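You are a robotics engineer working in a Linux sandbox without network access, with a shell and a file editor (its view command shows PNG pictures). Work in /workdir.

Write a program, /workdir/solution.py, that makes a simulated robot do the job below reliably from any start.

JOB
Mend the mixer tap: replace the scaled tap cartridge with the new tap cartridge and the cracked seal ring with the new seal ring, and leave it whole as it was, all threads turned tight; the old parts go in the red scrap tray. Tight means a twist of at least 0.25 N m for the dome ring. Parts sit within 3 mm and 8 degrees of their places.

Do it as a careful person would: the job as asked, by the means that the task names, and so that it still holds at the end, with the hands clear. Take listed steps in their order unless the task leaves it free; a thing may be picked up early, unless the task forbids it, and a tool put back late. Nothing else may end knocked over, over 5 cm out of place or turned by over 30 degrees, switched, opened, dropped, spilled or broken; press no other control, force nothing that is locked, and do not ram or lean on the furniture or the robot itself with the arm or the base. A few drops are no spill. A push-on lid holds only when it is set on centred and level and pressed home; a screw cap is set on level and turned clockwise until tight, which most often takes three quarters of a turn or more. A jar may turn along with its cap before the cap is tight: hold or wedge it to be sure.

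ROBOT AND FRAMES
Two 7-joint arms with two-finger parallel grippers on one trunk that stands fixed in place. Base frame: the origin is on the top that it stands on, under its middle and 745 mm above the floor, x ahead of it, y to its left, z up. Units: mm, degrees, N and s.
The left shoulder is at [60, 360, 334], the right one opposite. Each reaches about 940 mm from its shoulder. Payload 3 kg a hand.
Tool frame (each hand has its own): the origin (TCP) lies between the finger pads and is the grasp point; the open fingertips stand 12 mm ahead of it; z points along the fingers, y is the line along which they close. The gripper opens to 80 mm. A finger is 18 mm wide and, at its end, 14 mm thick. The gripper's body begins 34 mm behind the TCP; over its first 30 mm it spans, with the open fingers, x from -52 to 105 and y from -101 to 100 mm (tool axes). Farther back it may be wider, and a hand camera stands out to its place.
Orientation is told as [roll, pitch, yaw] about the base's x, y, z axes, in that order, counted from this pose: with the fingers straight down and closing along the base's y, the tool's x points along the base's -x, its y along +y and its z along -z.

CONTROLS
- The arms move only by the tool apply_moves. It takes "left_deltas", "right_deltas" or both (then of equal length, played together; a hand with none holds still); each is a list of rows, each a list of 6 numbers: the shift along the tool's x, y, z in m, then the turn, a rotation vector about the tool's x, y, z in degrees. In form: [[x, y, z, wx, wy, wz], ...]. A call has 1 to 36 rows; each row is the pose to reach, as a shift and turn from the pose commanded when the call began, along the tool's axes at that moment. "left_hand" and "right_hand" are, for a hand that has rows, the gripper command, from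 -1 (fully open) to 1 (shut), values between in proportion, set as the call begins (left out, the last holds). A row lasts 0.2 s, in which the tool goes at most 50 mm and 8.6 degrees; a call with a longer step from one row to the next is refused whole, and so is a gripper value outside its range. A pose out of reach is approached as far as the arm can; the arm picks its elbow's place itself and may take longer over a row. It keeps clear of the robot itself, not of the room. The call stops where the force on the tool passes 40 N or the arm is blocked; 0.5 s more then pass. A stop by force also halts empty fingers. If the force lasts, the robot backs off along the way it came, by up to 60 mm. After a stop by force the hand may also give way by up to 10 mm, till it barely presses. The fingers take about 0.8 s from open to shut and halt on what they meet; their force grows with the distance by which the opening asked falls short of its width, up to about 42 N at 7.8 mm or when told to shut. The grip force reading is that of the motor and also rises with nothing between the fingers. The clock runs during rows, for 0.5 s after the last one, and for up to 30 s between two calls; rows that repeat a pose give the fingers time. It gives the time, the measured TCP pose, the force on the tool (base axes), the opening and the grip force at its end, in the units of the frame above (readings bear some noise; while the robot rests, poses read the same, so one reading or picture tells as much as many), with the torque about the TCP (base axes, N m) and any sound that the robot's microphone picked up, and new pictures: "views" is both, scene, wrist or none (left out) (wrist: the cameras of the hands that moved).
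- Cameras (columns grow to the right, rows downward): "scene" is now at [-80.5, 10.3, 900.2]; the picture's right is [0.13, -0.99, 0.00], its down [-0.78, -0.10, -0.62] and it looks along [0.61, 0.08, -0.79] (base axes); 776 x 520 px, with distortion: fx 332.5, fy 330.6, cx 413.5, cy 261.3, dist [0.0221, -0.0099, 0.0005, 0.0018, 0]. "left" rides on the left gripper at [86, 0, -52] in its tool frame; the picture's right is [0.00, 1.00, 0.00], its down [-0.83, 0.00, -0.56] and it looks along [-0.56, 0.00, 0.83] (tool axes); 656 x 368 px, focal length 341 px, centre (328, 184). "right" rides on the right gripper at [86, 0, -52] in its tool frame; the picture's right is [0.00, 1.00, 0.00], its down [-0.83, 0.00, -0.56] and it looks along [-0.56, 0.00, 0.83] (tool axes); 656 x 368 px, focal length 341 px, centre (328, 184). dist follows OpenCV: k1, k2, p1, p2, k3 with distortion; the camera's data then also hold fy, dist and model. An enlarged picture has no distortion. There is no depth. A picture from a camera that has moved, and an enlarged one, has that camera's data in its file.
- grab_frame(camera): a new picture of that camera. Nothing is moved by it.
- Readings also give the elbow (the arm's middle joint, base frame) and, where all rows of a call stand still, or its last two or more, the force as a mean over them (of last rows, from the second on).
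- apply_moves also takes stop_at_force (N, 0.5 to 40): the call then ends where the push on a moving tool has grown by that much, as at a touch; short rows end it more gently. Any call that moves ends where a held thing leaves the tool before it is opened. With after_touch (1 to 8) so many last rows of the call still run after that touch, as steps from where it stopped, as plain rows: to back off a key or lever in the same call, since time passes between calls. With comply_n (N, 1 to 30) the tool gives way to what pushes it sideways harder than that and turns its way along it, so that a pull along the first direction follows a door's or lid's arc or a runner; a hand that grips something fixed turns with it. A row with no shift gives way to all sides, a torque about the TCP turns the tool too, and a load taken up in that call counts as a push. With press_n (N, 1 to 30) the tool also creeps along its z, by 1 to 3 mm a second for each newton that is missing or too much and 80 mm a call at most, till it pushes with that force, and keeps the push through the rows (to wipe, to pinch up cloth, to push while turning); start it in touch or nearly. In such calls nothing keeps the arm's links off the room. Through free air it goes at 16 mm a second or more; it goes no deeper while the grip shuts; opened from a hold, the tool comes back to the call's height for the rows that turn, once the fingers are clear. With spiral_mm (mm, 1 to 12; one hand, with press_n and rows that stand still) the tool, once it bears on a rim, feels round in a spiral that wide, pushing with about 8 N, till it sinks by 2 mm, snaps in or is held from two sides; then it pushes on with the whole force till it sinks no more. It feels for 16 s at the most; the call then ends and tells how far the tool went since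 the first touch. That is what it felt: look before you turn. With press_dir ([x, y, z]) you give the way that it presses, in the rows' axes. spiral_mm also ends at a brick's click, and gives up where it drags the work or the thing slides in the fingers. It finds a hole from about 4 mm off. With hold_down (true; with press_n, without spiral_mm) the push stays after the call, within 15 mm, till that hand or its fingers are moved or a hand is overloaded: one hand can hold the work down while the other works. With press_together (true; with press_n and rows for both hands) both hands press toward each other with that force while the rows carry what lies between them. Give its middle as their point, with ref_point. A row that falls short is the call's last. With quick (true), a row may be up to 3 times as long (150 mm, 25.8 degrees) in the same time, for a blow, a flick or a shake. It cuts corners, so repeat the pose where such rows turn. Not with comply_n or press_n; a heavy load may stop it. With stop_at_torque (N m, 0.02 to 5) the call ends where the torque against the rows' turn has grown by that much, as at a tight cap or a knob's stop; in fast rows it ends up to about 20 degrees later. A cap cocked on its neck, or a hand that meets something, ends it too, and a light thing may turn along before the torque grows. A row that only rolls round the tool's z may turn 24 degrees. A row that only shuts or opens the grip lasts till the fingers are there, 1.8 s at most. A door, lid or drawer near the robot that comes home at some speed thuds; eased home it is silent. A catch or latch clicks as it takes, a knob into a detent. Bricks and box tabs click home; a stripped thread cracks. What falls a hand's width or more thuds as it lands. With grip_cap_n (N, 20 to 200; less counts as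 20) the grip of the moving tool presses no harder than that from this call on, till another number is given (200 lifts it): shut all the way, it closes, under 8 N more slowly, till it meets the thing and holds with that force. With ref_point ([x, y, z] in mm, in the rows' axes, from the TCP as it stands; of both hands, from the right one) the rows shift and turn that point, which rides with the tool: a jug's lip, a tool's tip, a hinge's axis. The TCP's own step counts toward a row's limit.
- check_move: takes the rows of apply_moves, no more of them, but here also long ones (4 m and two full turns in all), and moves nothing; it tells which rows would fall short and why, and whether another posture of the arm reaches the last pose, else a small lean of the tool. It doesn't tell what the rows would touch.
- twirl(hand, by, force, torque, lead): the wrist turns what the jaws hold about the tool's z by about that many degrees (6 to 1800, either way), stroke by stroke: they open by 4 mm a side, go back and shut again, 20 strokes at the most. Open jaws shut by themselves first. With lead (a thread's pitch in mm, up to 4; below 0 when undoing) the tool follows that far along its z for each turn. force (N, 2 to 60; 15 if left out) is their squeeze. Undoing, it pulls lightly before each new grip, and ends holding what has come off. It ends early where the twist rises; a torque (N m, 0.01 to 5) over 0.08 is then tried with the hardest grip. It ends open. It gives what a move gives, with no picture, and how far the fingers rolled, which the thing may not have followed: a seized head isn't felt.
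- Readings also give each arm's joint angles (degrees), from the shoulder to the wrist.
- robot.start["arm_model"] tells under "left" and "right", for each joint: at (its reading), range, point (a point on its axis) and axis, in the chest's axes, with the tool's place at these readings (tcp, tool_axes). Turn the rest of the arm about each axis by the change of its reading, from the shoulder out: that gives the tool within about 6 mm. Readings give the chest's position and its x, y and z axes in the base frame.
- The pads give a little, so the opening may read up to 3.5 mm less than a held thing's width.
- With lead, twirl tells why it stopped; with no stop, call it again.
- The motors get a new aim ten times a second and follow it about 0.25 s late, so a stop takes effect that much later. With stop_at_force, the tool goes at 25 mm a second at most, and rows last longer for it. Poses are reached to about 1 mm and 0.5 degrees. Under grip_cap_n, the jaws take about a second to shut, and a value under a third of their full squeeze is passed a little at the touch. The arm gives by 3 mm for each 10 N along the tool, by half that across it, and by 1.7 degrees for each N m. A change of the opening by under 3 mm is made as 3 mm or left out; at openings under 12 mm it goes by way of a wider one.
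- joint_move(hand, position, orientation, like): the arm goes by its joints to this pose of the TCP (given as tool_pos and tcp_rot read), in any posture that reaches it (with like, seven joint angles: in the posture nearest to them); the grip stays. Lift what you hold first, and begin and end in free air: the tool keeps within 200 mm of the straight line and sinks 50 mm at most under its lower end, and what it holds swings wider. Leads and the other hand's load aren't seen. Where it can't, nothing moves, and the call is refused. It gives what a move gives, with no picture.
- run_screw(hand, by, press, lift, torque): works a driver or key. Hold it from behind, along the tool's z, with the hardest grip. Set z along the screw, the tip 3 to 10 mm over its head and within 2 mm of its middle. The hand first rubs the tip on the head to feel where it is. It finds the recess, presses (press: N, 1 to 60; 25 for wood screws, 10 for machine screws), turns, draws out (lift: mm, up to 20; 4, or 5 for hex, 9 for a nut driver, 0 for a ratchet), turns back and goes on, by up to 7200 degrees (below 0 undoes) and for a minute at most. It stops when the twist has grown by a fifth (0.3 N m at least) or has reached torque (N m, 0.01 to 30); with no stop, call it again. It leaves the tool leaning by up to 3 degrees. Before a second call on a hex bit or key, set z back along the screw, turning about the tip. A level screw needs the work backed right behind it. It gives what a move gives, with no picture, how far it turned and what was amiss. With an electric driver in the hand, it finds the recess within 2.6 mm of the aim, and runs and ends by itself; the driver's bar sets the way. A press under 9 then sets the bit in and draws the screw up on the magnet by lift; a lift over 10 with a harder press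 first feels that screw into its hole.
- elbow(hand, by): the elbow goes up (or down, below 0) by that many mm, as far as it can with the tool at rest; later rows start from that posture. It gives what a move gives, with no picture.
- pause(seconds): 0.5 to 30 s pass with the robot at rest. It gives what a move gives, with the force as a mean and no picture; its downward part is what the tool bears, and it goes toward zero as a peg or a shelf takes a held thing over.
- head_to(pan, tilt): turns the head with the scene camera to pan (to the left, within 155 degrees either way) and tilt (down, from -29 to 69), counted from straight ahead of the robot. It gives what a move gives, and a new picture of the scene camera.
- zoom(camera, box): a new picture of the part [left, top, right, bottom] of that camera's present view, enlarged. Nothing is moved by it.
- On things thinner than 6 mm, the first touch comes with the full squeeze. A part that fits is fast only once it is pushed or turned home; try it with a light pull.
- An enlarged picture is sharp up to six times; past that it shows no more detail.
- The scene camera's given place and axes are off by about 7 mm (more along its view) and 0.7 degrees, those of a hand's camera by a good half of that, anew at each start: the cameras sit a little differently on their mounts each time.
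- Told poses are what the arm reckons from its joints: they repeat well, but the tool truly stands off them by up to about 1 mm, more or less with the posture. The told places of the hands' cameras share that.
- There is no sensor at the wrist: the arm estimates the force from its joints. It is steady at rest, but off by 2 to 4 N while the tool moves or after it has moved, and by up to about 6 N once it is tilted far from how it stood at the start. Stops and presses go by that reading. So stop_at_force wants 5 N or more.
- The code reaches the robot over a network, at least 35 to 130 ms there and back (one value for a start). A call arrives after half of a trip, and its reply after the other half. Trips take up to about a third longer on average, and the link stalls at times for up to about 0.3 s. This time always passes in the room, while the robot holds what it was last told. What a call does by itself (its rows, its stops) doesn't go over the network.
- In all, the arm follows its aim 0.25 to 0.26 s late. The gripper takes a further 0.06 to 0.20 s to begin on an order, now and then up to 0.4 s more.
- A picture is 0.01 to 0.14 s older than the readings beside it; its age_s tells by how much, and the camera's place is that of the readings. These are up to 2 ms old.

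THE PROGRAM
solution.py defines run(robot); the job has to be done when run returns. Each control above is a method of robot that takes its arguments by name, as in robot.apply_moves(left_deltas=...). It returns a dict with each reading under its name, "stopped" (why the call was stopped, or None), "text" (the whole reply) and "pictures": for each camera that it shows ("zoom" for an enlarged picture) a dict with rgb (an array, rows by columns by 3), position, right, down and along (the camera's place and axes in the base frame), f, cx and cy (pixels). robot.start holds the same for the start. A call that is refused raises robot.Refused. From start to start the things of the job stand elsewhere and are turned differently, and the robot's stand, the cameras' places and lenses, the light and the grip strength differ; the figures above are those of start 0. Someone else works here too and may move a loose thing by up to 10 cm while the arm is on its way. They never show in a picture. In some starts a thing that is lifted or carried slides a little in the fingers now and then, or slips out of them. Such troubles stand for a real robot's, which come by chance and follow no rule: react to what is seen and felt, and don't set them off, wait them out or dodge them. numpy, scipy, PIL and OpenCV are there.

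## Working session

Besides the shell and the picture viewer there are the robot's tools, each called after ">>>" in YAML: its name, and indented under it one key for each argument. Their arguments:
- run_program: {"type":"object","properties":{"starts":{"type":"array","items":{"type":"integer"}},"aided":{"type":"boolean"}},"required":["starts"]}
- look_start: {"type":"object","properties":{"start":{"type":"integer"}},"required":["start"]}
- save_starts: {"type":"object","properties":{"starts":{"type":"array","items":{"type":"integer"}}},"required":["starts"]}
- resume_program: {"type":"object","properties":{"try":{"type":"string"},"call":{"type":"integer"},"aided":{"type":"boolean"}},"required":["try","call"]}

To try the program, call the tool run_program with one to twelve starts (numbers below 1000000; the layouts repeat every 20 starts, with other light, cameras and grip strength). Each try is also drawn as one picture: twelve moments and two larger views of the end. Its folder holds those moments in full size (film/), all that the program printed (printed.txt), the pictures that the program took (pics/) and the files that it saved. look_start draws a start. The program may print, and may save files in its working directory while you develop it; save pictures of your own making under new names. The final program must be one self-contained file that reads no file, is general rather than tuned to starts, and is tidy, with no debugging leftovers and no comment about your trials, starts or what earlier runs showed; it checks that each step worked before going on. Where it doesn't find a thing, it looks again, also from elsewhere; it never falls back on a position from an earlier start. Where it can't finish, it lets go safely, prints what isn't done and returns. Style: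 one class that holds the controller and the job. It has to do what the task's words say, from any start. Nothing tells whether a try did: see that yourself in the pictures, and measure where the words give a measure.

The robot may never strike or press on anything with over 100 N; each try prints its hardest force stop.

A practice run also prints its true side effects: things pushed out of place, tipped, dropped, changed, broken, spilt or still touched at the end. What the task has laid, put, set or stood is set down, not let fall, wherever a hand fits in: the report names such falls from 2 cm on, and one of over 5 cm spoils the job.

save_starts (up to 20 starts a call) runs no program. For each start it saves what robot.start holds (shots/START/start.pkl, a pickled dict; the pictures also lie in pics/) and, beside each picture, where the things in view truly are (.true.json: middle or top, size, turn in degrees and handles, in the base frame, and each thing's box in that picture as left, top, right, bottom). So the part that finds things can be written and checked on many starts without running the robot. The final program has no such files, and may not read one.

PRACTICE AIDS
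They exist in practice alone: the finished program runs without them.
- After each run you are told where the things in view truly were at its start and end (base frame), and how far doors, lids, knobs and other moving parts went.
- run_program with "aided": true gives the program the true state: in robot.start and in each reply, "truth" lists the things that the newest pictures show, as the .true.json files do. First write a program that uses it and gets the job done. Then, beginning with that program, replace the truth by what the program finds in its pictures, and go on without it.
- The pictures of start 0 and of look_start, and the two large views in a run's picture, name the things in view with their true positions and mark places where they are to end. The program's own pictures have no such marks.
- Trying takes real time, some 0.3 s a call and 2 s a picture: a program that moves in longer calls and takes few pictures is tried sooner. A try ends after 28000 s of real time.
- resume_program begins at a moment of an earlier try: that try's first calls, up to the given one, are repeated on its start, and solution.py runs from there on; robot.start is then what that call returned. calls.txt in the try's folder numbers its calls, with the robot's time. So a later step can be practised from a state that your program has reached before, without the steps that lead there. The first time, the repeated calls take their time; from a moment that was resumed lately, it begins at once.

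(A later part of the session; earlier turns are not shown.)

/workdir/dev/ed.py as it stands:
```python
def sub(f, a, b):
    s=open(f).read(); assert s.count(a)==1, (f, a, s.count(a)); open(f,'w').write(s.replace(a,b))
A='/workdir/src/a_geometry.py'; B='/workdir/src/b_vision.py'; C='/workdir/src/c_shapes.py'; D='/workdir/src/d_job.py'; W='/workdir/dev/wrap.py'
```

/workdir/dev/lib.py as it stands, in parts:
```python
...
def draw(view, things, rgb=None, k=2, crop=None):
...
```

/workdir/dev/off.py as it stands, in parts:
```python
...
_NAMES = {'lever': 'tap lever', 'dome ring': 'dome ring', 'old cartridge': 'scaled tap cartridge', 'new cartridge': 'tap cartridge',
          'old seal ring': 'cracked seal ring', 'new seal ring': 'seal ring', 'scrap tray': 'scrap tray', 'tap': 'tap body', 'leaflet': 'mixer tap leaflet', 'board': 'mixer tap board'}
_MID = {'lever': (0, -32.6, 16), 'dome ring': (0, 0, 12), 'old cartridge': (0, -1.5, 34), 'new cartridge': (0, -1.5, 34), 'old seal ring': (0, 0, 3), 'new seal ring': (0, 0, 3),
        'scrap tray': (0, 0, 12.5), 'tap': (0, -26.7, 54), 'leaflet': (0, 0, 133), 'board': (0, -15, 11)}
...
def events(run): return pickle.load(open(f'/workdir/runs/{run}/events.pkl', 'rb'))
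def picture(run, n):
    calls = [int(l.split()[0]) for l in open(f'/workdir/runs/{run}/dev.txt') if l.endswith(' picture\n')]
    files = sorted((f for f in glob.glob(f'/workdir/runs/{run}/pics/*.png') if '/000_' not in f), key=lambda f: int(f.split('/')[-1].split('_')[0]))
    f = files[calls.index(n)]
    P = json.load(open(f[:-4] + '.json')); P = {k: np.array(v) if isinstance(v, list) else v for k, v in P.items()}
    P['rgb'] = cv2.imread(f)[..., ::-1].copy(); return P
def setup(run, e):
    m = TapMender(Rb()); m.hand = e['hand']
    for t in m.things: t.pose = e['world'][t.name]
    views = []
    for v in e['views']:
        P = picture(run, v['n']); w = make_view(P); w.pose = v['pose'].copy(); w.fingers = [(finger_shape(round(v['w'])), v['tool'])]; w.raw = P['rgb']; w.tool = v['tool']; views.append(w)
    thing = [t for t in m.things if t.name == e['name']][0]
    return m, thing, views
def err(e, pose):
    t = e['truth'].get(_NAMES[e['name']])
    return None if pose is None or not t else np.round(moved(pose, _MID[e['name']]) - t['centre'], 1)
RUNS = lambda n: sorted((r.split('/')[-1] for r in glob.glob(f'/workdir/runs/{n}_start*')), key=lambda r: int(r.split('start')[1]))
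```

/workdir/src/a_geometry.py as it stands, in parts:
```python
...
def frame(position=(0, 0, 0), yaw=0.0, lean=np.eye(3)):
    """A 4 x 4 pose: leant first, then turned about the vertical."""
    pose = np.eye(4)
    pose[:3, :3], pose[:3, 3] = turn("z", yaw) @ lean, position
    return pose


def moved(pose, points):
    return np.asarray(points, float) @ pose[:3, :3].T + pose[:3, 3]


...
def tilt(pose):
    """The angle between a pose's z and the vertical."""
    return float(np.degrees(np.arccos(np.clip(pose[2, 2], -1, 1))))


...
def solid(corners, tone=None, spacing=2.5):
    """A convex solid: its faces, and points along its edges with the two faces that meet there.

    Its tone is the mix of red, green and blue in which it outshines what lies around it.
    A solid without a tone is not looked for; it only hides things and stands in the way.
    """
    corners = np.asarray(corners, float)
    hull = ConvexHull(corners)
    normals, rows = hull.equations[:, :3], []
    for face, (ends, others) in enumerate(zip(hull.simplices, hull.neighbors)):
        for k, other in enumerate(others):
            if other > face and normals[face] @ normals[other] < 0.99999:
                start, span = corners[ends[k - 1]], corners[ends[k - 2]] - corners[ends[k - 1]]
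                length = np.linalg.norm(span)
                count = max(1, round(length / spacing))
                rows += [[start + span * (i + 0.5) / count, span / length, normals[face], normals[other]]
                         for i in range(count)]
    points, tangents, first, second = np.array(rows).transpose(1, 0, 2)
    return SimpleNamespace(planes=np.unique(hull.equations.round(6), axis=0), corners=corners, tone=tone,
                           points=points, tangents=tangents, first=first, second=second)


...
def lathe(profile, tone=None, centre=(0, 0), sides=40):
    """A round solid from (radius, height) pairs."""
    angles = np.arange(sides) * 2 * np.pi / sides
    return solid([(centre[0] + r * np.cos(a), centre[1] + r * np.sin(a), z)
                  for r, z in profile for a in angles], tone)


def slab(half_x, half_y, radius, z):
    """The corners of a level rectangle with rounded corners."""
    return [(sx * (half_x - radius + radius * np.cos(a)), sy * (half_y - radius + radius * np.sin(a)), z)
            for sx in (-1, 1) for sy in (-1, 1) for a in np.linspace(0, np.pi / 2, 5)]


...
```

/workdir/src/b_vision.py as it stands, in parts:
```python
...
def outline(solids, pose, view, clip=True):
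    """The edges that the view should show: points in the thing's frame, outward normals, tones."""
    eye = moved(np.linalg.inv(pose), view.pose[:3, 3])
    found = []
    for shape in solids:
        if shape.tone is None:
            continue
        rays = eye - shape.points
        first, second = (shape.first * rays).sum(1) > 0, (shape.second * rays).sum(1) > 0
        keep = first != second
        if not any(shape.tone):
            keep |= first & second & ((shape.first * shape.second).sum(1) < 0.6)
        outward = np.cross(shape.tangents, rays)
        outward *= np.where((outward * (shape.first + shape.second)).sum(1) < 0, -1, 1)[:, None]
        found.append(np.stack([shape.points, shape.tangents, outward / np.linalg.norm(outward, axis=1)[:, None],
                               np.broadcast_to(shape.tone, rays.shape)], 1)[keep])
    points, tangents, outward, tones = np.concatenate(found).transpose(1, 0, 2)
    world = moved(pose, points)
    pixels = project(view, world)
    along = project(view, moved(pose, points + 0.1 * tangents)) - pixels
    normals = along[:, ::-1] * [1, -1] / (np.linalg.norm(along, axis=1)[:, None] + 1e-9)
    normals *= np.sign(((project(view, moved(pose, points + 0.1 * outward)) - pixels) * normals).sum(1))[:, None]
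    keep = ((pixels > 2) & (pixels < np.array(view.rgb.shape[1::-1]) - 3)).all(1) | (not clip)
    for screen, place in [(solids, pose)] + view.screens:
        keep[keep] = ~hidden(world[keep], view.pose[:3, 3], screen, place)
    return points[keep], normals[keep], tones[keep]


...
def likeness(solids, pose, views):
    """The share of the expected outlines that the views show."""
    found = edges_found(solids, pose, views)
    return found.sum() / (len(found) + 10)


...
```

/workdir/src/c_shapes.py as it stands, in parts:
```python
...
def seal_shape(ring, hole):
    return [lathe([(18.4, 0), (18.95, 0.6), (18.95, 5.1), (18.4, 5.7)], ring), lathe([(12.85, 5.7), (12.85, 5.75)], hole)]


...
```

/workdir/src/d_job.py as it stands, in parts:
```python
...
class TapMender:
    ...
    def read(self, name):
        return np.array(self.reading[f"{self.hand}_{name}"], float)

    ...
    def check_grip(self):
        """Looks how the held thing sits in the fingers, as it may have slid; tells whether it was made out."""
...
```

```bash
cd /workdir; awk '/# refit new seal/{f=1} /# refit dome/{f=0} f' runs/042_start3/dev.txt | grep -v '^    ' | grep -v 'refit_tap\|choose\|new cartridge' | cut -c1-190 | head -70
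```

```text
# refit new seal ring (call 189 t311.3)
# fit_seal (call 189 t311.3)
  spot [0.1s] new seal ring: p [611.0, 201.3, 19.9] yaw -0.0 tilt 0.0 | err [-1.0, 0.3, -0.1] true yaw 45.0 tilt 0 like [0.62, 0.64] tint 0.13
# pick_up new seal ring (call 197 t320.5)
  confirm [0.0s] new seal ring p [611.2, 201.2, 19.9] yaw -0.0 tilt 0.0 | err [-0.8, 0.2, -0.1] true yaw 45.0 tilt 0 like 0.55
# put_down (call 204 t331.3)
  spot [0.1s] new seal ring: p [530.5, 161.9, 12.0] yaw -30.1 tilt 0.0 | err [-0.5, -0.1, 0.0] true yaw 9.0 tilt 0 like [0.62, 0.63] tint 0.12
# pick_up new seal ring (call 213 t347.0)
  confirm [0.0s] new seal ring p [530.6, 161.7, 12.0] yaw -30.1 tilt 0.0 | err [-0.4, -0.3, 0.0] true yaw 9.0 tilt 0 like 0.65
  check_grip [0.1s] new seal ring: True diff [-1.6, -0.1, 4.5] rot [-0.5, 9.5, -0.3] like 0.10 p [499.5, 20.6, 139.6] yaw -14.4 tilt 9.6 | err [-1.8, 1.0, -4.4] true yaw 22.0 tilt 0
# insert (call 224 t365.4)
  check_grip [0.1s] new seal ring: True diff [-0.5, 0.1, 0.3] rot [0.5, 0.7, -0.0] like 0.38 p [500.5, 19.9, 119.3] yaw -14.9 tilt 0.9 | err [-2.5, 1.9, -4.7] true yaw 19.0 tilt 9
  check_grip [0.1s] new seal ring: True diff [-0.7, 0.1, 0.3] rot [0.2, -1.9, -0.0] like 0.47 p [500.8, 19.4, 120.3] yaw -14.9 tilt 2.1 | err [-3.1, 2.3, -4.7] true yaw 19.0 tilt 12
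  check_grip [0.1s] new seal ring: True diff [-0.1, 0.1, -0.1] rot [0.4, -2.8, -0.0] like 0.48 p [500.9, 19.4, 120.1] yaw -14.9 tilt 2.8 | err [-3.0, 2.3, -4.9] true yaw 19.0 tilt 13
  check_grip [0.1s] new seal ring: True diff [-0.5, 0.1, 0.5] rot [0.3, -0.7, -0.0] like 0.53 p [501.1, 19.6, 119.5] yaw -14.9 tilt 0.6 | err [-2.9, 1.5, -5.5] true yaw 19.0 tilt 10
  check_grip [0.1s] new seal ring: True diff [-0.3, -0.1, -0.0] rot [-0.3, -0.4, 0.0] like 0.51 p [501.2, 19.7, 120.0] yaw -14.9 tilt 0.7 | err [-2.8, 2.7, -5.0] true yaw 19.0 tilt 10
  check_grip [0.1s] new seal ring: True diff [0.4, 0.0, -0.5] rot [0.3, -1.4, -0.0] like 0.51 p [501.2, 18.6, 120.4] yaw -14.8 tilt 1.5 | err [-2.8, 2.5, -4.6] true yaw 19.0 tilt 11
  !! insert: the new seal ring doesn't go to its seat
  !! fit_seal: the new seal ring doesn't go to its seat
  !! refit: the new seal ring doesn't go to its seat
# free_hand (call 248 t394.4)
# put_down (call 249 t397.5)
  !! put_down: the new seal ring slipped out of the fingers
# refit new seal ring (call 252 t400.9)
  spot [0.9s] new seal ring: p [500.2, 20.0, 99.5] yaw 44.1 tilt 0.0 | err [1.2, 1.0, -9.5] true yaw 11.0 tilt 35 like [0.17, 0.51] tint 0.12
  spot [0.5s] new seal ring: p [500.2, 19.2, 108.7] yaw -63.5 tilt 33.1 | err [-0.2, -0.8, -0.8] true yaw 11.0 tilt 35 like [0.6, 0.65] tint 0.12
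# fit_seal (call 261 t411.6)
  confirm [0.0s] new seal ring p [499.7, 18.9, 108.7] yaw -63.5 tilt 33.1 | err [-0.6, -1.1, -0.8] true yaw 11.0 tilt 35 like 0.52
# insert (call 271 t426.6)
  check_grip [0.1s] new seal ring: True diff [0.4, 0.0, -1.0] rot [-0.0, -1.7, -0.0] like 0.34 p [501.4, 19.9, 121.2] yaw -65.3 tilt 1.9 | err [-1.5, -1.1, -0.8] true yaw 18.0 tilt 1
  check_grip [0.1s] new seal ring: True diff [0.0, 0.1, -0.0] rot [0.2, -2.0, 0.0] like 0.32 p [501.3, 19.5, 120.3] yaw -65.3 tilt 2.0 | err [-1.6, -0.4, -0.7] true yaw 18.0 tilt 1
  check_grip [0.1s] new seal ring: True diff [2.6, 0.0, -1.8] rot [0.1, 0.1, 0.0] like 0.36 p [503.5, 21.9, 122.1] yaw -65.3 tilt 0.3 | err [0.5, 0.9, 1.1] true yaw 18.0 tilt 1
  check_grip [0.1s] new seal ring: True diff [-1.3, 0.0, 1.6] rot [-0.1, 1.2, -0.0] like 0.43 p [501.0, 18.9, 118.8] yaw -65.1 tilt 1.2 | err [-0.1, -0.2, -0.2] true yaw 18.0 tilt 2
  check_grip [0.1s] new seal ring: True diff [-0.8, 0.0, 0.1] rot [0.0, 0.0, 0.0] like 0.44 p [501.3, 20.0, 119.7] yaw -65.1 tilt 0.3 | err [-0.7, -0.0, -0.3] true yaw 18.0 tilt 2
  check_grip [0.1s] new seal ring: True diff [-0.3, 0.1, 0.4] rot [0.2, -0.7, 0.0] like 0.43 p [500.9, 19.4, 119.5] yaw -65.4 tilt 0.9 | err [-1.1, -0.6, -0.5] true yaw 18.0 tilt 2
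  !! insert: the new seal ring doesn't go to its seat
  !! fit_seal: the new seal ring doesn't go to its seat
  !! refit: the new seal ring doesn't go to its seat
# free_hand (call 295 t454.0)
# put_down (call 296 t456.8)
# refit new seal ring (call 301 t471.9)
# fit_seal (call 301 t471.9)
  spot [0.1s] new seal ring: p [529.9, 160.6, 11.3] yaw -165.4 tilt 0.0 | err [-1.1, -0.4, -0.7] true yaw -84.0 tilt 0 like [0.63, 0.63] tint 0.13
# pick_up new seal ring (call 310 t482.8)
  confirm [0.0s] new seal ring p [530.0, 160.6, 11.3] yaw -165.4 tilt 0.0 | err [-1.0, -0.4, -0.7] true yaw -84.0 tilt 0 like 0.58
  check_grip [0.2s] new seal ring: True diff [0.6, 0.1, 2.6] rot [0.1, 10.2, 0.0] like 0.09 p [501.6, 18.9, 141.0] yaw -150.7 tilt 10.2 | err [-0.8, -0.7, -3.0] true yaw -72.0 tilt 0
# insert (call 321 t499.8)
  check_grip [0.1s] new seal ring: True diff [-3.0, -0.1, 1.9] rot [-0.4, -1.1, 0.0] like 0.43 p [499.2, 22.4, 118.8] yaw -150.8 tilt 1.2 | err [-2.8, 2.4, -5.2] true yaw -74.0 tilt 10
  check_grip [0.1s] new seal ring: True diff [-0.4, 0.1, 0.2] rot [0.2, 0.4, -0.0] like 0.47 p [501.6, 19.8, 119.8] yaw -150.7 tilt 0.4 | err [-3.4, 2.8, -5.2] true yaw -74.0 tilt 9
  check_grip [0.2s] new seal ring: True diff [-0.2, -0.0, 0.1] rot [-0.2, -0.1, 0.0] like 0.45 p [501.6, 19.1, 119.3] yaw -150.9 tilt 0.3 | err [-3.4, 3.2, -5.7] true yaw -74.0 tilt 10
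  check_grip [0.2s] new seal ring: True diff [0.1, 0.0, 0.1] rot [0.1, 0.0, -0.0] like 0.48 p [501.0, 19.6, 119.8] yaw -150.8 tilt 0.1 | err [-3.0, 2.6, -5.2] true yaw -74.0 tilt 10
  check_grip [0.2s] new seal ring: True diff [0.3, 0.1, -0.0] rot [0.4, -0.0, -0.0] like 0.44 p [501.9, 19.1, 120.6] yaw -150.9 tilt 0.4 | err [-3.1, 3.1, -5.4] true yaw -74.0 tilt 9
  check_grip [0.2s] new seal ring: True diff [-0.3, -0.0, -0.1] rot [-0.1, -0.4, 0.0] like 0.49 p [501.6, 19.1, 120.5] yaw -150.9 tilt 0.5 | err [-3.4, 3.1, -5.5] true yaw -74.0 tilt 10
  !! insert: the new seal ring doesn't go to its seat
  !! fit_seal: the new seal ring doesn't go to its seat
  !! refit: the new seal ring doesn't go to its seat
# free_hand (call 345 t528.8)
# put_down (call 346 t531.5)
# refit new seal ring (call 351 t548.4)
# fit_seal (call 351 t548.4)
  spot [0.1s] new seal ring: p [314.7, -95.8, 12.4] yaw 120.0 tilt 0.0 | err [-1.3, -0.8, 0.4] true yaw -163.0 tilt 0 like [0.63, 0.59] tint 0.12
# pick_up new seal ring (call 360 t560.2)
  confirm [0.0s] new seal ring p [314.8, -95.8, 12.4] yaw 120.0 tilt 0.0 | err [-1.2, -0.8, 0.4] true yaw -163.0 tilt 0 like 0.62
  check_grip [0.2s] new seal ring: True diff [0.5, 0.1, 3.2] rot [0.1, 10.6, 0.0] like 0.14 p [501.5, 19.6, 141.8] yaw 118.8 tilt 10.8 | err [-0.9, 1.0, -3.3] true yaw -166.0 tilt 1
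# insert (call 371 t578.5)
  check_grip [0.2s] new seal ring: True diff [-4.6, 0.1, 3.2] rot [0.1, -0.9, -0.0] like 0.44 p [497.5, 23.3, 118.1] yaw 119.1 tilt 1.1 | err [-5.4, 4.3, -5.9] true yaw -165.0 tilt 10
  check_grip [0.2s] new seal ring: True diff [2.3, -0.1, -1.5] rot [-0.4, 0.5, 0.0] like 0.46 p [502.8, 17.9, 120.8] yaw 118.7 tilt 0.8 | err [-3.3, 3.0, -4.2] true yaw -166.0 tilt 9
  check_grip [0.2s] new seal ring: True diff [-0.7, 0.1, 0.4] rot [0.4, -0.2, -0.0] like 0.48 p [500.9, 20.2, 119.8] yaw 118.6 tilt 0.4 | err [-4.1, 3.2, -4.2] true yaw -166.0 tilt 10
  check_grip [0.2s] new seal ring: True diff [-0.2, 0.0, 0.2] rot [0.1, -0.0, -0.0] like 0.51 p [501.1, 19.3, 120.2] yaw 119.1 tilt 0.0 | err [-3.9, 3.3, -4.8] true yaw -165.0 tilt 10
  check_grip [0.2s] new seal ring: True diff [-0.0, -0.1, 0.3] rot [-0.3, -0.1, 0.0] like 0.47 p [501.8, 20.1, 119.9] yaw 118.6 tilt 0.3 | err [-4.2, 3.1, -5.1] true yaw -166.0 tilt 10
```

```bash
cd /workdir; awk '$1>=213 && $1<=232 && /^    /' runs/042_start3/dev.txt | cut -c1-230; cat dev/lib.py | head -60
```

```text
    213 picture
    214 t348.4 r n1 d[0.0, 0.0, 0.0, 0.0, 0.0, 0.0] {'right_hand': -0.25} -> [529.4, 162.3, 99.9] [0.2, -0.1, 63.1] F [-0.9, 1.4, -1.0] T -0.05 w 50.1 g 0.1  
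    215 t351.6 r n13 d[-0.1, -1.1, 52.2, 0.1, 0.1, -56.9]  -> [530.9, 162.3, 48.5] [-0.2, 0.2, 119.8] F [-0.3, -1.9, -1.3] T 0.0 w 50.1 g 0.1  
    216 picture
    217 t353.2 r n5 d[0.2, 0.2, 24.3, -0.1, -0.1, -0.0] {'stop_at_force': 12} -> [530.4, 161.6, 24.2] [-0.1, 0.2, 119.8] F [0.1, -0.4, 3.4] T 0.0 w 50.1 g 0.4  
    218 t354.9 r n1 d[0.0, 0.0, 0.0, 0.0, 0.0, 0.0] {'right_hand': 1.0} -> [530.4, 162.0, 24.1] [0.0, 0.0, 119.9] F [0.7, 0.4, 3.6] T -0.03 w 18.5 g 30.1  
    219 t357.1 r n8 d[0.0, -0.0, -14.0, 0.0, 0.0, 0.0]  -> [530.6, 162.0, 37.5] [0.0, 0.0, 119.8] F [-0.8, 1.3, -0.6] T -0.16 w 18.5 g 30.5  
    220 t358.1 r n2 d[0.0, 0.1, -2.2, 0.0, 0.0, -0.0]  -> [530.6, 162.0, 39.7] [0.0, 0.0, 119.8] F [-1.6, -0.3, -1.4] T -0.23 w 18.5 g 30.1  
    221 t361.6 r n14 d[108.6, 96.3, -116.1, -0.0, -0.0, -15.0]  -> [500.3, 19.7, 156.2] [0.0, 0.1, 134.9] F [1.2, 1.3, 0.9] T 0.01 w 18.5 g 29.9  
    222 picture
    223 t362.7 r n2 d[4.4, 0.1, 2.0, 0.5, -9.5, 0.0]  -> [503.7, 16.2, 154.1] [-0.4, -9.3, 134.8] F [0.6, 0.1, -0.3] T 0.06 w 18.5 g 30.5  
    224 t365.4 r n8 d[2.9, 0.0, 17.8, 0.0, -0.1, -0.0] {'stop_at_force': 12} -> [503.6, 16.6, 135.4] [-0.6, -9.6, 134.9] F [0.0, 0.4, -1.0] T 0.0 w 35.8 g 33.6  
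    225 t366.2 r n1 d[0.0, -0.0, -0.2, -0.0, 0.1, 0.0]  -> [503.6, 16.6, 135.6] [-0.6, -9.5, 134.9] F [0.0, 0.4, -1.0] T 0.01 w 36.1 g 33.2  
    226 picture
    227 t367.1 r n1 d[0.8, -0.3, -0.4, -0.5, -0.7, 0.0]  -> [504.4, 16.4, 136.2] [0.1, -10.0, 134.8] F [0.6, -0.6, -1.8] T 0.0 w 36.1 g 32.9  
    228 t369.6 r n12 d[4.7, 0.0, 25.6, 0.0, -0.1, -0.0] {'stop_at_force': 9} -> [505.0, 16.8, 123.1] [0.1, -10.0, 134.8] F [-0.5, 1.9, -0.5] T -0.05 w 36.1 g 33.1  STOP stopped in row 10 (right hand): the force on the tool changed
    229 t371.1 r n5 d[-2.1, 0.8, -12.9, 0.1, -0.2, -0.0]  -> [504.7, 15.5, 136.8] [-0.3, -10.3, 134.9] F [0.5, 0.8, -1.7] T -0.02 w 36.1 g 33.2  
    230 picture
    231 t372.1 r n1 d[-0.0, -0.3, -0.2, -0.3, 1.9, 0.0]  -> [504.2, 15.7, 136.5] [0.2, -8.4, 134.8] F [0.2, -1.0, -0.2] T 0.0 w 36.1 g 32.7  
    232 t374.6 r n12 d[3.8, -0.3, 25.7, -0.0, 0.0, -0.0] {'stop_at_force': 9} -> [505.3, 15.7, 124.2] [-0.1, -8.5, 135.0] F [0.6, 0.7, 0.8] T -0.08 w 36.1 g 33.1  STOP stopped in row 10 (right hand): the force on the tool changed 
import glob, sys
from data import *
def src(*names):
    return ''.join(open(f).read() for f in sorted(glob.glob('/workdir/src/*.py')) if f.split('/')[-1][0] in names[0])
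def draw(view, things, rgb=None, k=2, crop=None):
    im = cv2.resize(np.clip(view.rgb*115, 0, 255).astype(np.uint8) if rgb is None else rgb, None, fx=k, fy=k, interpolation=cv2.INTER_CUBIC)
    allp = []
    for solids, pose in things:
        pts, n, t = outline(solids, pose, view)
        if not len(pts): continue
        px = project(view, moved(pose, pts)); off, cl = edge_offsets(view, px, n, t, 2); allp.append(px)
        for p, o, c in zip(px, off, cl):
            q = ((p + .5)*k - .5); cv2.circle(im, (int(q[0]*16), int(q[1]*16)), 14, (0, 255, 0) if abs(o) < 1 and c > .5 else (255, 0, 255), -1, cv2.LINE_AA, 4)
    if crop and not allp: return im[:2*crop, :2*crop].copy()
    if crop and allp:
        c = (np.concatenate(allp).mean(0)*k).astype(int); im = cv2.copyMakeBorder(im, crop, crop, crop, crop, 0)[c[1]:c[1]+2*crop, c[0]:c[0]+2*crop]
    return np.ascontiguousarray(im)
def undist(P):
    P=dict(P); K=np.array([[P['f'],0,P['cx']-.5],[0,P['fy'],P['cy']-.5],[0,0,1]]); N=K.copy(); N[1,1]=P['f']
    P['rgb']=cv2.undistort(P['rgb'],K,np.array(P['dist'],float),None,N); return P
```

```bash
cd /workdir/dev; cat > t1.py <<'E'
exec(open('off.py').read())
ims=[]
for run in ['042_start3','041_start0','042_start4']:
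  es=[e for e in events(run) if e['kind']=='grip' and e['name']=='new seal ring'][:2]
  for e in es:
    P=picture(run,e['views'][0]['n'])
    im=P['rgb'][120:330,200:460]
    ims.append(cv2.resize(im,None,fx=2,fy=2,interpolation=cv2.INTER_CUBIC))
    print(run,e['views'][0]['n'],e['views'][0]['w'],np.round(e['pose'][:3,3],1))
rows=[np.hstack(ims[i::2]) for i in range(2)]
cv2.imwrite('/workdir/v.png',np.vstack(rows)[...,::-1])
E
python3 t1.py
```

```text
042_start3 222 18.5 [ 0.4 -0.  12.1]
042_start3 226 36.1 [-1.2 -0.1 16.6]
041_start0 231 17.4 [-0.8 -0.  11.7]
041_start0 235 36.6 [-0.4  0.2 15.1]
042_start4 205 17.6 [-0.5 -0.  11.9]
042_start4 209 36.7 [-0.6 -0.  15.6]
```

View /workdir/v.png

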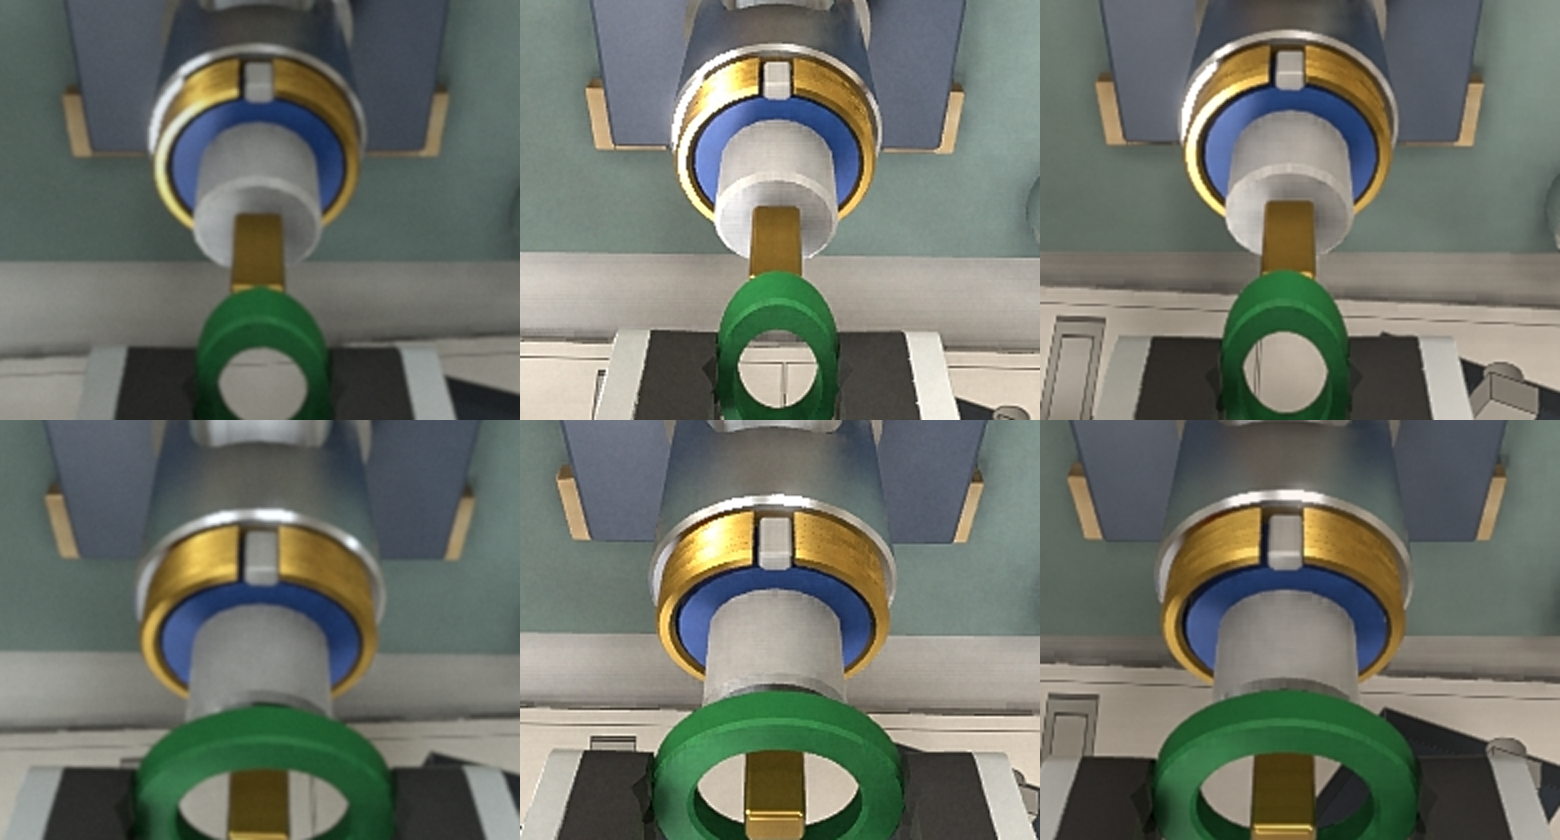

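```bash
cd /workdir/dev; cat > t2.py <<'E'
exec(open('off.py').read())
from scipy.optimize import minimize
ims=[]
for run in RUNS('041')+RUNS('042'):
  for e in events(run):
    if not(e['kind']=='grip' and e['name']=='new seal ring' and e['views'][0]['w']<30): continue
    m,thing,(v,)=setup(run,e)
    v.screens=[(v.fingers[0][0],np.eye(4))]
    t=e['truth']['seal ring']
    ih=e['pose']; w=e['views'][0]['w']
    tool=e['views'][0]['tool']
    true_local=moved(np.linalg.inv(tool),t['centre'])
    def P(sx,sy,sz,dz=0,dx=0):
        S=np.diag([sx,sy,sz,1.]); c=moved(ih,(0,0,2.85))
        return frame(c+[dx,0,dz])@S@frame(-c)@ih
    best=max(((likeness(thing.looks,P(sx,sy,sz,dz),[v]),sx,sy,sz,dz) for sx in np.arange(.95,1.4,.04) for sy in np.arange(.44,.56,.02) for sz in (1,1.15,1.3) for dz in (-1,-.5,0,.5,1)))
    print(run,e['views'][0]['n'],w,np.round(moved(ih,(0,0,3)),1),np.round(true_local,1),t['tilt'],t.get('size'),np.round(best,2))
    ims.append(draw(v,[(thing.looks,P(*best[1:]))],v.raw,3)[3*220:3*368,3*270:3*390])
cv2.imwrite('/workdir/v.png',np.hstack(ims[:4])[...,::-1])
E
python3 t2.py
```

```text
041_start0 231 17.4 [-0.8  0.   8.7] [-1.4 -0.9  9.2] 0 [37.0, 37.0, 6.0] [0.33 0.99 0.46 1.   0.5 ]
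042_start1 254 17.8 [0.3 0.  9.2] [ 1.4 -0.2  9.2] 0 [37.0, 37.0, 6.0] [0.51 1.03 0.5  1.   0.  ]
042_start3 222 18.5 [0.4 0.  9.1] [ 0.3 -0.7  9.2] 0 [37.0, 37.0, 6.0] [0.35 1.03 0.5  1.15 0.5 ]
042_start3 319 18.2 [-0.1  0.   9.9] [-0.  -1.   9.5] 0 [37.0, 37.0, 6.0] [0.41 0.99 0.52 1.   0.  ]
042_start3 369 18.2 [-0.5  0.   9.5] [0.7 0.1 9.4] 1 [37.0, 37.0, 6.0] [0.43 0.99 0.52 1.   0.  ]
042_start3 419 17.9 [-0.2  0.   9.8] [ 0.7 -0.3 10. ] 0 [37.0, 37.0, 6.0] [0.46 1.03 0.5  1.   0.  ]
042_start4 205 17.6 [-0.5  0.   8.9] [-0.3 -0.3  9.7] 0 [37.0, 37.0, 6.0] [0.55 1.03 0.48 1.   0.  ]
042_start5 226 17.3 [0.3 0.  9.5] [-0.1  0.1 10. ] 0 [37.0, 37.0, 6.0] [ 0.33  1.03  0.44  1.   -0.5 ]
042_start6 224 16.9 [0.4 0.  9.6] [-0.2 -0.1  9.8] 0 [37.0, 37.0, 6.0] [0.27 0.99 0.44 1.   0.  ]
```

View /workdir/v.png

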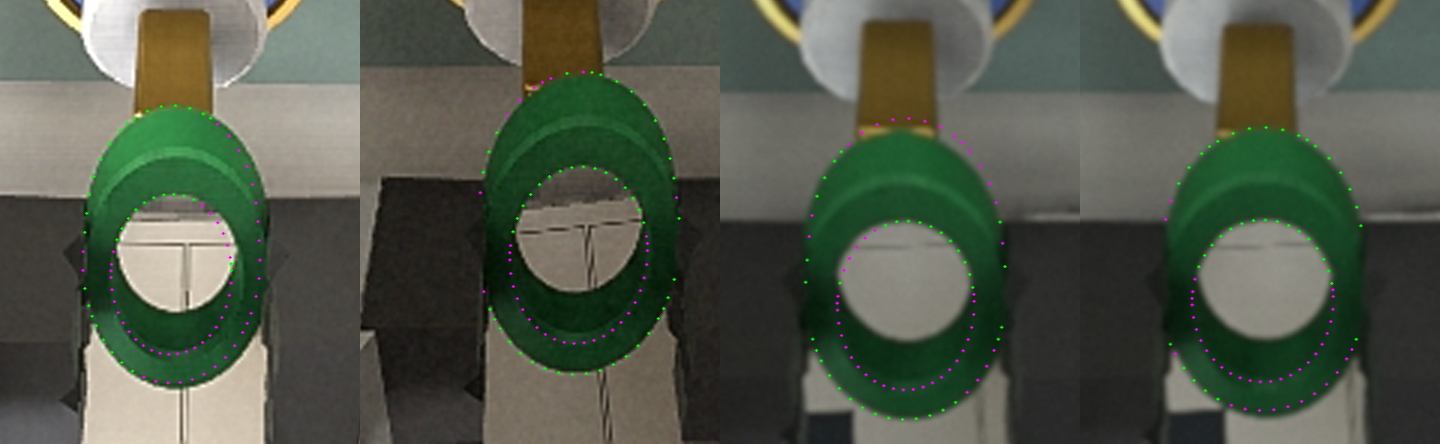

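```bash
cd /workdir/dev; python3 - <<'E'
from ed import *
sub(A, '''                           points=points, tangents=tangents, first=first, second=second)
''', '''                           points=points, tangents=tangents, first=first, second=second, hollow=False)
''')
sub(A, '''def slab(half_x''', '''def bore(radius, depth, tone):
    """A round hole right through a thing."""
    shape = lathe([(radius, 0), (radius, depth)], tone)
    shape.hollow = True
    return shape


def slab(half_x''')
sub(B, '''        keep = first != second
        if not any(shape.tone):
            keep |= first & second & ((shape.first * shape.second).sum(1) < 0.6)
        outward = np.cross(shape.tangents, rays)
        outward *= np.where((outward * (shape.first + shape.second)).sum(1) < 0, -1, 1)[:, None]
''', '''        sharp = (shape.first * shape.second).sum(1) < 0.6
        keep = (first == second) & sharp if shape.hollow else first != second
        if not any(shape.tone):
            keep |= first & second & sharp
        outward = np.cross(shape.tangents, rays)
        outward *= np.where((outward * (shape.points - shape.corners.mean(0))).sum(1) < 0, -1, 1)[:, None]
''')
sub(B, "    for screen, place in [(solids, pose)] + view.screens:", "    for screen, place in [([] if solids[-1].hollow else solids, pose)] + view.screens:")
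sub(C, "lathe([(12.85, 5.7), (12.85, 5.75)], hole)]", "bore(12.85, 5.7, hole)]")
E
cat > t3.py <<'E'
exec(open('off.py').read())
ims=[]
for run in RUNS('041')+RUNS('042'):
  for e in events(run):
    if not(e['kind']=='grip' and e['name']=='new seal ring'): continue
    m,thing,(v,)=setup(run,e)
    t=e['truth']['seal ring']; w=e['views'][0]['w']; tool=e['views'][0]['tool']
    v.pose=tool@v.pose
    m.held=thing; m.in_hand=e['pose']; m.look=lambda:v; m.tool=lambda:tool; m.reading={'right_grip_width':w}
    ok=m.check_grip(); p=tool@m.in_hand
    tap=moved(e['world']['tap'],_MID['tap'])-e['truth']['tap body']['centre']
    print(run,e['views'][0]['n'],w,ok,'err',np.round(err(e,p)-tap*[1,1,0],1),'tilt %.1f'%tilt(p),t['tilt'], 'like %.2f'%likeness(thing.looks,m.in_hand,[v]))
E
python3 t3.py
```

```text
041_start0 231 17.4 True err [ 0.4 -0.1  0.3] tilt 1.1 0 like 0.15
041_start0 235 36.6 True err [-0.6  0.5  0.2] tilt 13.2 11 like 0.59
042_start1 254 17.8 True err [-0.2 -0.1  0.4] tilt 1.1 0 like 0.13
042_start1 258 36.7 True err [-2.8  1.9 -1.9] tilt 13.4 10 like 0.52
042_start1 262 36.7 True err [-3.2  2.5 -1.6] tilt 15.8 13 like 0.46
042_start1 266 36.7 True err [-2.9  2.  -1.7] tilt 15.0 12 like 0.41
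042_start1 270 36.7 True err [-1.6  1.9 -1.3] tilt 14.1 11 like 0.60
042_start1 274 36.7 True err [-1.3  0.1 -0.3] tilt 12.3 10 like 0.72
042_start1 278 36.7 True err [-0.7  0.6 -0.6] tilt 0.5 2 like 0.67
042_start3 222 18.5 True err [0.  0.5 0.4] tilt 1.6 0 like 0.07
042_start3 226 36.1 True err [-1.1  2.1 -1. ] tilt 11.9 9 like 0.48
042_start3 230 36.1 True err [-0.6  1.3 -0.3] tilt 13.9 12 like 0.55
042_start3 234 36.1 True err [-0.7  1.5 -0.5] tilt 14.6 13 like 0.49
042_start3 238 36.1 True err [-0.8  1.1 -1.2] tilt 12.2 10 like 0.54
042_start3 242 36.1 True err [-0.8  2.2 -0.9] tilt 11.8 10 like 0.47
042_start3 246 36.1 True err [-1.   2.4 -0.5] tilt 13.7 11 like 0.53
042_start3 273 36.7 True err [-1.6  0.1 -1.6] tilt 0.3 1 like 0.40
042_start3 277 36.7 True err [-1.3  1.  -0.6] tilt 2.3 1 like 0.36
042_start3 281 36.7 True err [-1.2  0.6 -1.3] tilt 0.5 1 like 0.43
042_start3 285 36.7 True err [0.7 1.7 0.8] tilt 0.6 2 like 0.46
042_start3 289 36.7 True err [0.  1.7 0.6] tilt 1.8 2 like 0.45
042_start3 293 36.7 True err [-0.5  1.1  0.3] tilt 2.4 2 like 0.41
042_start3 319 18.2 True err [-0.2  0.4  0.4] tilt 1.7 0 like 0.07
042_start3 323 35.8 True err [-1.2  2.3 -1.5] tilt 13.3 10 like 0.42
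042_start3 327 35.8 True err [-1.3  2.4 -1. ] tilt 12.3 9 like 0.47
042_start3 331 35.8 True err [-1.3  2.5 -1.4] tilt 12.5 10 like 0.52
042_start3 335 35.8 True err [-1.   2.2 -1.1] tilt 12.9 10 like 0.50
042_start3 339 35.8 True err [-1.4  3.1 -1.4] tilt 12.7 9 like 0.48
042_start3 343 35.8 True err [-1.4  2.7 -1.3] tilt 13.2 10 like 0.49
042_start3 369 18.2 True err [-0.1  1.5  0.3] tilt 1.3 1 like 0.11
042_start3 373 35.8 True err [-2.4  2.6 -1.3] tilt 13.4 10 like 0.48
042_start3 377 35.8 True err [-2.6  3.5 -1. ] tilt 13.0 9 like 0.41
042_start3 381 35.8 True err [-1.9  2.3 -0.1] tilt 12.9 10 like 0.50
042_start3 385 35.8 True err [-1.4  2.2 -0.5] tilt 12.6 10 like 0.46
042_start3 389 35.8 True err [-2.2  2.2 -0.9] tilt 12.8 10 like 0.47
042_start3 393 35.8 True err [-1.   1.8 -0.8] tilt 12.9 10 like 0.47
042_start3 419 17.9 True err [1.  0.3 0.9] tilt 1.5 0 like 0.11
042_start3 423 35.8 True err [ 0.6  0.4 -0.6] tilt 11.4 10 like 0.51
042_start3 427 35.8 True err [ 1.4 -0.   0. ] tilt 1.8 2 like 0.56
042_start4 205 17.6 True err [ 0.2 -1.   1.1] tilt 1.2 0 like 0.11
042_start4 209 36.7 True err [-0.5 -0.7  0.1] tilt 11.8 11 like 0.66
042_start5 226 17.3 True err [-0.  -0.1  1. ] tilt 1.1 0 like 0.12
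042_start5 230 36.7 True err [-1.2  1.1 -0.1] tilt 12.0 10 like 0.68
042_start5 234 36.8 True err [-0.6 -0.  -0.1] tilt 1.8 3 like 0.68
042_start5 238 36.8 True err [-0.7  0.6  0.2] tilt 0.2 2 like 0.65
042_start5 242 36.8 True err [-0.9  0.9  0. ] tilt 0.7 1 like 0.65
042_start5 246 36.8 True err [-0.7  0.5  0.4] tilt 0.5 1 like 0.73
042_start6 224 16.9 True err [-4.6  2.6 -3.5] tilt 2.8 0 like 0.15
042_start6 228 35.6 True err [-2.3  0.9 -1. ] tilt 13.3 11 like 0.68
042_start6 232 35.6 True err [-1.2 -0.6  0.7] tilt 1.3 2 like 0.70
```

```bash
cd /workdir/dev; cat > t4.py <<'E'
exec(open('off.py').read())
import os
for n in range(28,43):
 for run in RUNS('%03d'%n):
  if not os.path.exists(f'/workdir/runs/{run}/events.pkl'): continue
  try: ev=events(run)
  except Exception: continue
  for e in ev:
    if e['kind']!='grip' or 'seal' in e['name']: continue
    t=e['truth'][_NAMES[e['name']]]; tool=e['views'][0]['tool']
    tap=moved(e['world']['tap'],_MID['tap'])-e['truth']['tap body']['centre']
    d=moved(np.linalg.inv(tool),t['centre']+tap*[1,1,0])-moved(e['pose'],_MID[e['name']])
    if np.abs(d).max()>1.8 or abs(t['tilt']-tilt(tool@e['pose']))>2: print(run,e['views'][0]['n'],e['name'],np.round(d,1),t['tilt'],round(tilt(tool@e['pose']),1))
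E
python3 t4.py
```

```text
037_start2 159 new cartridge [-0.5  0.4  7.2] 0 0.4
037_start2 299 lever [-1.1  0.2  2.1] 2 0.2
042_start1 372 lever [-0.1 -1.   3.6] 5 0.1
042_start4 235 dome ring [ 1.1 -1.9  0.2] 0 0.3
042_start5 184 new cartridge [-0.9  0.   5.1] 0 0.1
042_start6 171 new cartridge [-2.2 -0.1 -0.1] 0 0.2
042_start6 175 new cartridge [-1.9 -0.7  0.3] 1 0.1
042_start6 179 new cartridge [-2.1 -0.4  0. ] 1 0.1
```

```bash
cd /workdir; for s in 1 3 4 5 6; do echo == $s; grep -v '^    ' runs/042_start$s/dev.txt | grep 'check_grip\|!!' | grep -v 'seal ring:' | cut -c1-175 | sed 's/check_grip \[....\] //'; done
```

```text
== 1
  lever: True diff [0.0, 0.0, 0.0] rot [0.0, 0.0, 0.0] like 0.45 p [402.4, -92.2, 90.7] yaw 15.4 tilt 0.2 | err [-1.0, 0.3, 0.7] true yaw 16.0 tilt 0
  !! put_down: the dome ring slipped out of the fingers
  !! take_off: the dome ring slipped out of the fingers
  !! put_down: the old cartridge slipped out of the fingers
  !! scrap: the old cartridge slipped out of the fingers
  !! pick_up: the fingers met something at the old cartridge
  !! scrap: the fingers met something at the old cartridge
  old cartridge: True diff [0.0, 0.0, 0.0] rot [0.0, 0.0, 0.0] like 0.37 p [646.2, 62.7, 46.7] yaw 44.9 tilt 0.3 | err [0.2, 0.4, -0.3] true yaw 45.0 tilt 0
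  new cartridge: True diff [0.0, 0.0, 0.0] rot [0.0, 0.0, 0.0] like 0.64 p [501.1, 21.0, 106.0] yaw 45.0 tilt 0.1 | err [-0.9, -0.1, -0.0] true yaw 45.0 tilt
  dome ring: True diff [0.0, 0.0, 0.0] rot [0.0, 0.0, 0.0] like 0.62 p [500.9, 21.0, 140.2] yaw 71.2 tilt 0.2 | err [-1.2, -0.1, 0.2] true yaw -178.0 tilt 0
  lever: True diff [0.0, 0.0, 0.0] rot [0.0, 0.0, 0.0] like 0.29 p [501.5, 20.9, 141.6] yaw 44.7 tilt 0.1 | err [-0.6, -0.3, 3.6] true yaw 45.0 tilt 5
== 3
  lever: True diff [0.0, 0.0, 0.0] rot [0.0, 0.0, 0.0] like 0.28 p [403.0, -93.0, 90.7] yaw 15.2 tilt 0.1 | err [-0.4, -0.5, -0.3] true yaw 16.0 tilt 0
  dome ring: True diff [0.0, 0.0, 0.0] rot [0.0, 0.0, 0.0] like 0.15 p [359.4, -6.9, 91.0] yaw -134.9 tilt 0.4 | err [-1.5, 0.1, -1.0] true yaw 110.0 tilt 0
  old cartridge: True diff [-1.3, -0.1, -0.0] rot [-0.3, -3.1, 0.0] like 0.40 p [647.4, 98.4, 46.0] yaw 50.2 tilt 3.0 | err [-0.9, 0.4, 0.0] true yaw 51.0 ti
  new cartridge: True diff [0.0, 0.0, 0.0] rot [0.0, 0.0, 0.0] like 0.24 p [500.5, 20.0, 105.8] yaw 44.8 tilt 0.1 | err [-0.4, -0.0, -0.2] true yaw 44.0 tilt
  !! insert: the new seal ring doesn't go to its seat
  !! fit_seal: the new seal ring doesn't go to its seat
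  !! refit: the new seal ring doesn't go to its seat
  !! put_down: the new seal ring slipped out of the fingers
  !! insert: the new seal ring doesn't go to its seat
  !! fit_seal: the new seal ring doesn't go to its seat
  !! refit: the new seal ring doesn't go to its seat
  !! insert: the new seal ring doesn't go to its seat
  !! fit_seal: the new seal ring doesn't go to its seat
  !! refit: the new seal ring doesn't go to its seat
  !! insert: the new seal ring doesn't go to its seat
  !! fit_seal: the new seal ring doesn't go to its seat
  !! refit: the new seal ring doesn't go to its seat
  dome ring: True diff [0.0, 0.0, 0.0] rot [0.0, 0.0, 0.0] like 0.15 p [500.8, 20.8, 140.7] yaw -64.1 tilt 0.1 | err [-1.2, 0.8, -0.3] true yaw -179.0 tilt 0
  lever: True diff [0.0, 0.0, 0.0] rot [0.0, 0.0, 0.0] like 0.26 p [501.1, 19.5, 141.6] yaw 45.6 tilt 0.3 | err [-0.7, -0.4, -0.4] true yaw 46.0 tilt 1
== 4
  lever: True diff [0.0, 0.0, 0.0] rot [0.0, 0.0, 0.0] like 0.30 p [331.4, -91.0, 90.6] yaw 15.2 tilt 0.2 | err [-1.0, 0.5, 0.6] true yaw 16.0 tilt 0
  dome ring: True diff [-2.3, -0.0, -0.1] rot [-0.2, 0.1, 0.0] like 0.64 p [286.4, -5.2, 90.5] yaw -134.6 tilt 0.3 | err [-0.6, -0.2, 0.5] true yaw 106.0 til
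  old cartridge: True diff [0.0, 0.0, 0.0] rot [0.0, 0.0, 0.0] like 0.25 p [574.7, 63.2, 46.7] yaw 45.3 tilt 0.1 | err [-0.2, 0.2, -0.3] true yaw 46.0 tilt 0
  new cartridge: True diff [0.0, 0.0, 0.0] rot [0.0, 0.0, 0.0] like 0.65 p [430.0, 21.4, 106.8] yaw 44.8 tilt 0.1 | err [0.1, 0.4, -0.2] true yaw 45.0 tilt 1
  dome ring: True diff [0.0, 0.0, 0.0] rot [0.0, 0.0, 0.0] like 0.18 p [429.6, 21.7, 139.3] yaw -74.2 tilt 0.3 | err [-0.4, -1.3, 0.3] true yaw 167.0 tilt 0
  dome ring: True diff [0.0, 0.0, 0.0] rot [0.0, 0.0, 0.0] like 0.25 p [429.6, 21.8, 140.0] yaw -73.9 tilt 0.1 | err [-0.4, -1.2, -0.0] true yaw 167.0 tilt 1
  lever: True diff [0.0, 0.0, 0.0] rot [0.0, 0.0, 0.0] like 0.38 p [429.9, 21.8, 141.0] yaw 42.9 tilt 0.1 | err [-0.9, -1.1, 1.0] true yaw 44.0 tilt 0
== 5
  lever: True diff [0.0, 0.0, 0.0] rot [0.0, 0.0, 0.0] like 0.35 p [403.8, -91.6, 91.6] yaw 14.8 tilt 0.1 | err [0.1, -0.1, 0.6] true yaw 15.0 tilt 0
  dome ring: True diff [0.0, 0.0, 0.0] rot [0.0, 0.0, 0.0] like 0.19 p [361.0, -6.8, 90.3] yaw -134.7 tilt 0.1 | err [1.0, -0.9, -0.7] true yaw 109.0 tilt 0
  old cartridge: True diff [0.0, 0.0, 0.0] rot [0.0, 0.0, 0.0] like 0.47 p [646.8, 63.2, 45.8] yaw 45.3 tilt 0.4 | err [-0.1, -0.1, -0.3] true yaw 46.0 tilt 
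  new cartridge: True diff [-0.7, 0.1, 4.7] rot [0.2, -0.7, 0.1] like 0.80 p [502.8, 22.7, 101.5] yaw 45.1 tilt 0.7 | err [0.5, -0.5, 0.5] true yaw 45.0 tilt
  dome ring: True diff [0.0, 0.0, 0.0] rot [0.0, 0.0, 0.0] like 0.19 p [502.2, 21.8, 140.5] yaw -63.9 tilt 0.2 | err [0.1, -0.2, 0.5] true yaw 180.0 tilt 0
  lever: True diff [0.0, 0.0, 0.0] rot [0.0, 0.0, 0.0] like 0.30 p [503.1, 22.0, 140.6] yaw 44.8 tilt 0.2 | err [-0.0, -0.1, -0.3] true yaw 45.0 tilt 0
== 6
  lever: True diff [0.0, 0.0, 0.0] rot [0.0, 0.0, 0.0] like 0.42 p [332.9, -91.3, 89.9] yaw 15.0 tilt 0.4 | err [0.3, -0.7, 1.0] true yaw 15.0 tilt 1
  !! put_down: the lever slipped out of the fingers
  !! take_off: the lever slipped out of the fingers
  dome ring: True diff [0.0, 0.0, 0.0] rot [0.0, 0.0, 0.0] like 0.27 p [481.5, 184.1, 90.8] yaw -119.8 tilt 0.2 | err [0.5, 0.1, -1.2] true yaw 120.0 tilt 0
  old cartridge: True diff [0.0, 0.0, 0.0] rot [0.0, 0.0, 0.0] like 0.44 p [576.6, 62.6, 45.9] yaw 45.2 tilt 0.1 | err [0.7, -0.5, -0.1] true yaw 46.0 tilt 0
  new cartridge: True diff [0.0, 0.0, 0.0] rot [0.0, 0.0, 0.0] like 0.50 p [432.3, 22.1, 105.5] yaw 45.1 tilt 0.3 | err [0.2, -1.0, 0.5] true yaw 45.0 tilt 0
  new cartridge: True diff [0.0, 0.0, 0.0] rot [0.0, 0.0, 0.0] like 0.38 p [431.9, 22.2, 105.8] yaw 45.3 tilt 0.2 | err [0.1, -0.8, -0.2] true yaw 45.0 tilt 
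  new cartridge: True diff [0.0, 0.0, 0.0] rot [0.0, 0.0, 0.0] like 0.49 p [432.7, 21.8, 105.8] yaw 44.9 tilt 0.2 | err [-0.4, -1.3, -0.2] true yaw 45.0 tilt
  new cartridge: True diff [0.0, 0.0, 0.0] rot [0.0, 0.0, 0.0] like 0.50 p [431.4, 22.2, 106.3] yaw 45.0 tilt 0.1 | err [-0.6, -0.8, 0.3] true yaw 45.0 tilt 
  new cartridge: True diff [0.0, 0.0, 0.0] rot [0.0, 0.0, 0.0] like 0.49 p [432.4, 20.9, 106.0] yaw 45.0 tilt 0.1 | err [-0.6, -1.1, 0.0] true yaw 45.0 tilt 
  dome ring: True diff [0.0, 0.0, 0.0] rot [0.0, 0.0, 0.0] like 0.43 p [432.4, 21.7, 139.8] yaw -59.4 tilt 0.2 | err [0.4, -0.2, -0.2] true yaw -180.0 tilt 0
  lever: True diff [0.0, 0.0, 0.0] rot [0.0, 0.0, 0.0] like 0.28 p [433.2, 21.4, 141.6] yaw 44.7 tilt 0.4 | err [0.1, 0.1, 0.4] true yaw 44.0 tilt 0
  lever: True diff [0.0, 0.0, 0.0] rot [0.0, 0.0, 0.0] like 0.31 p [433.3, 22.3, 140.9] yaw 44.8 tilt 0.5 | err [0.2, 0.2, 0.0] true yaw 44.0 tilt 0
  lever: True diff [0.0, 0.0, 0.0] rot [0.0, 0.0, 0.0] like 0.33 p [432.6, 21.9, 141.6] yaw 44.8 tilt 0.2 | err [0.6, 0.8, -0.4] true yaw 44.0 tilt 1
```

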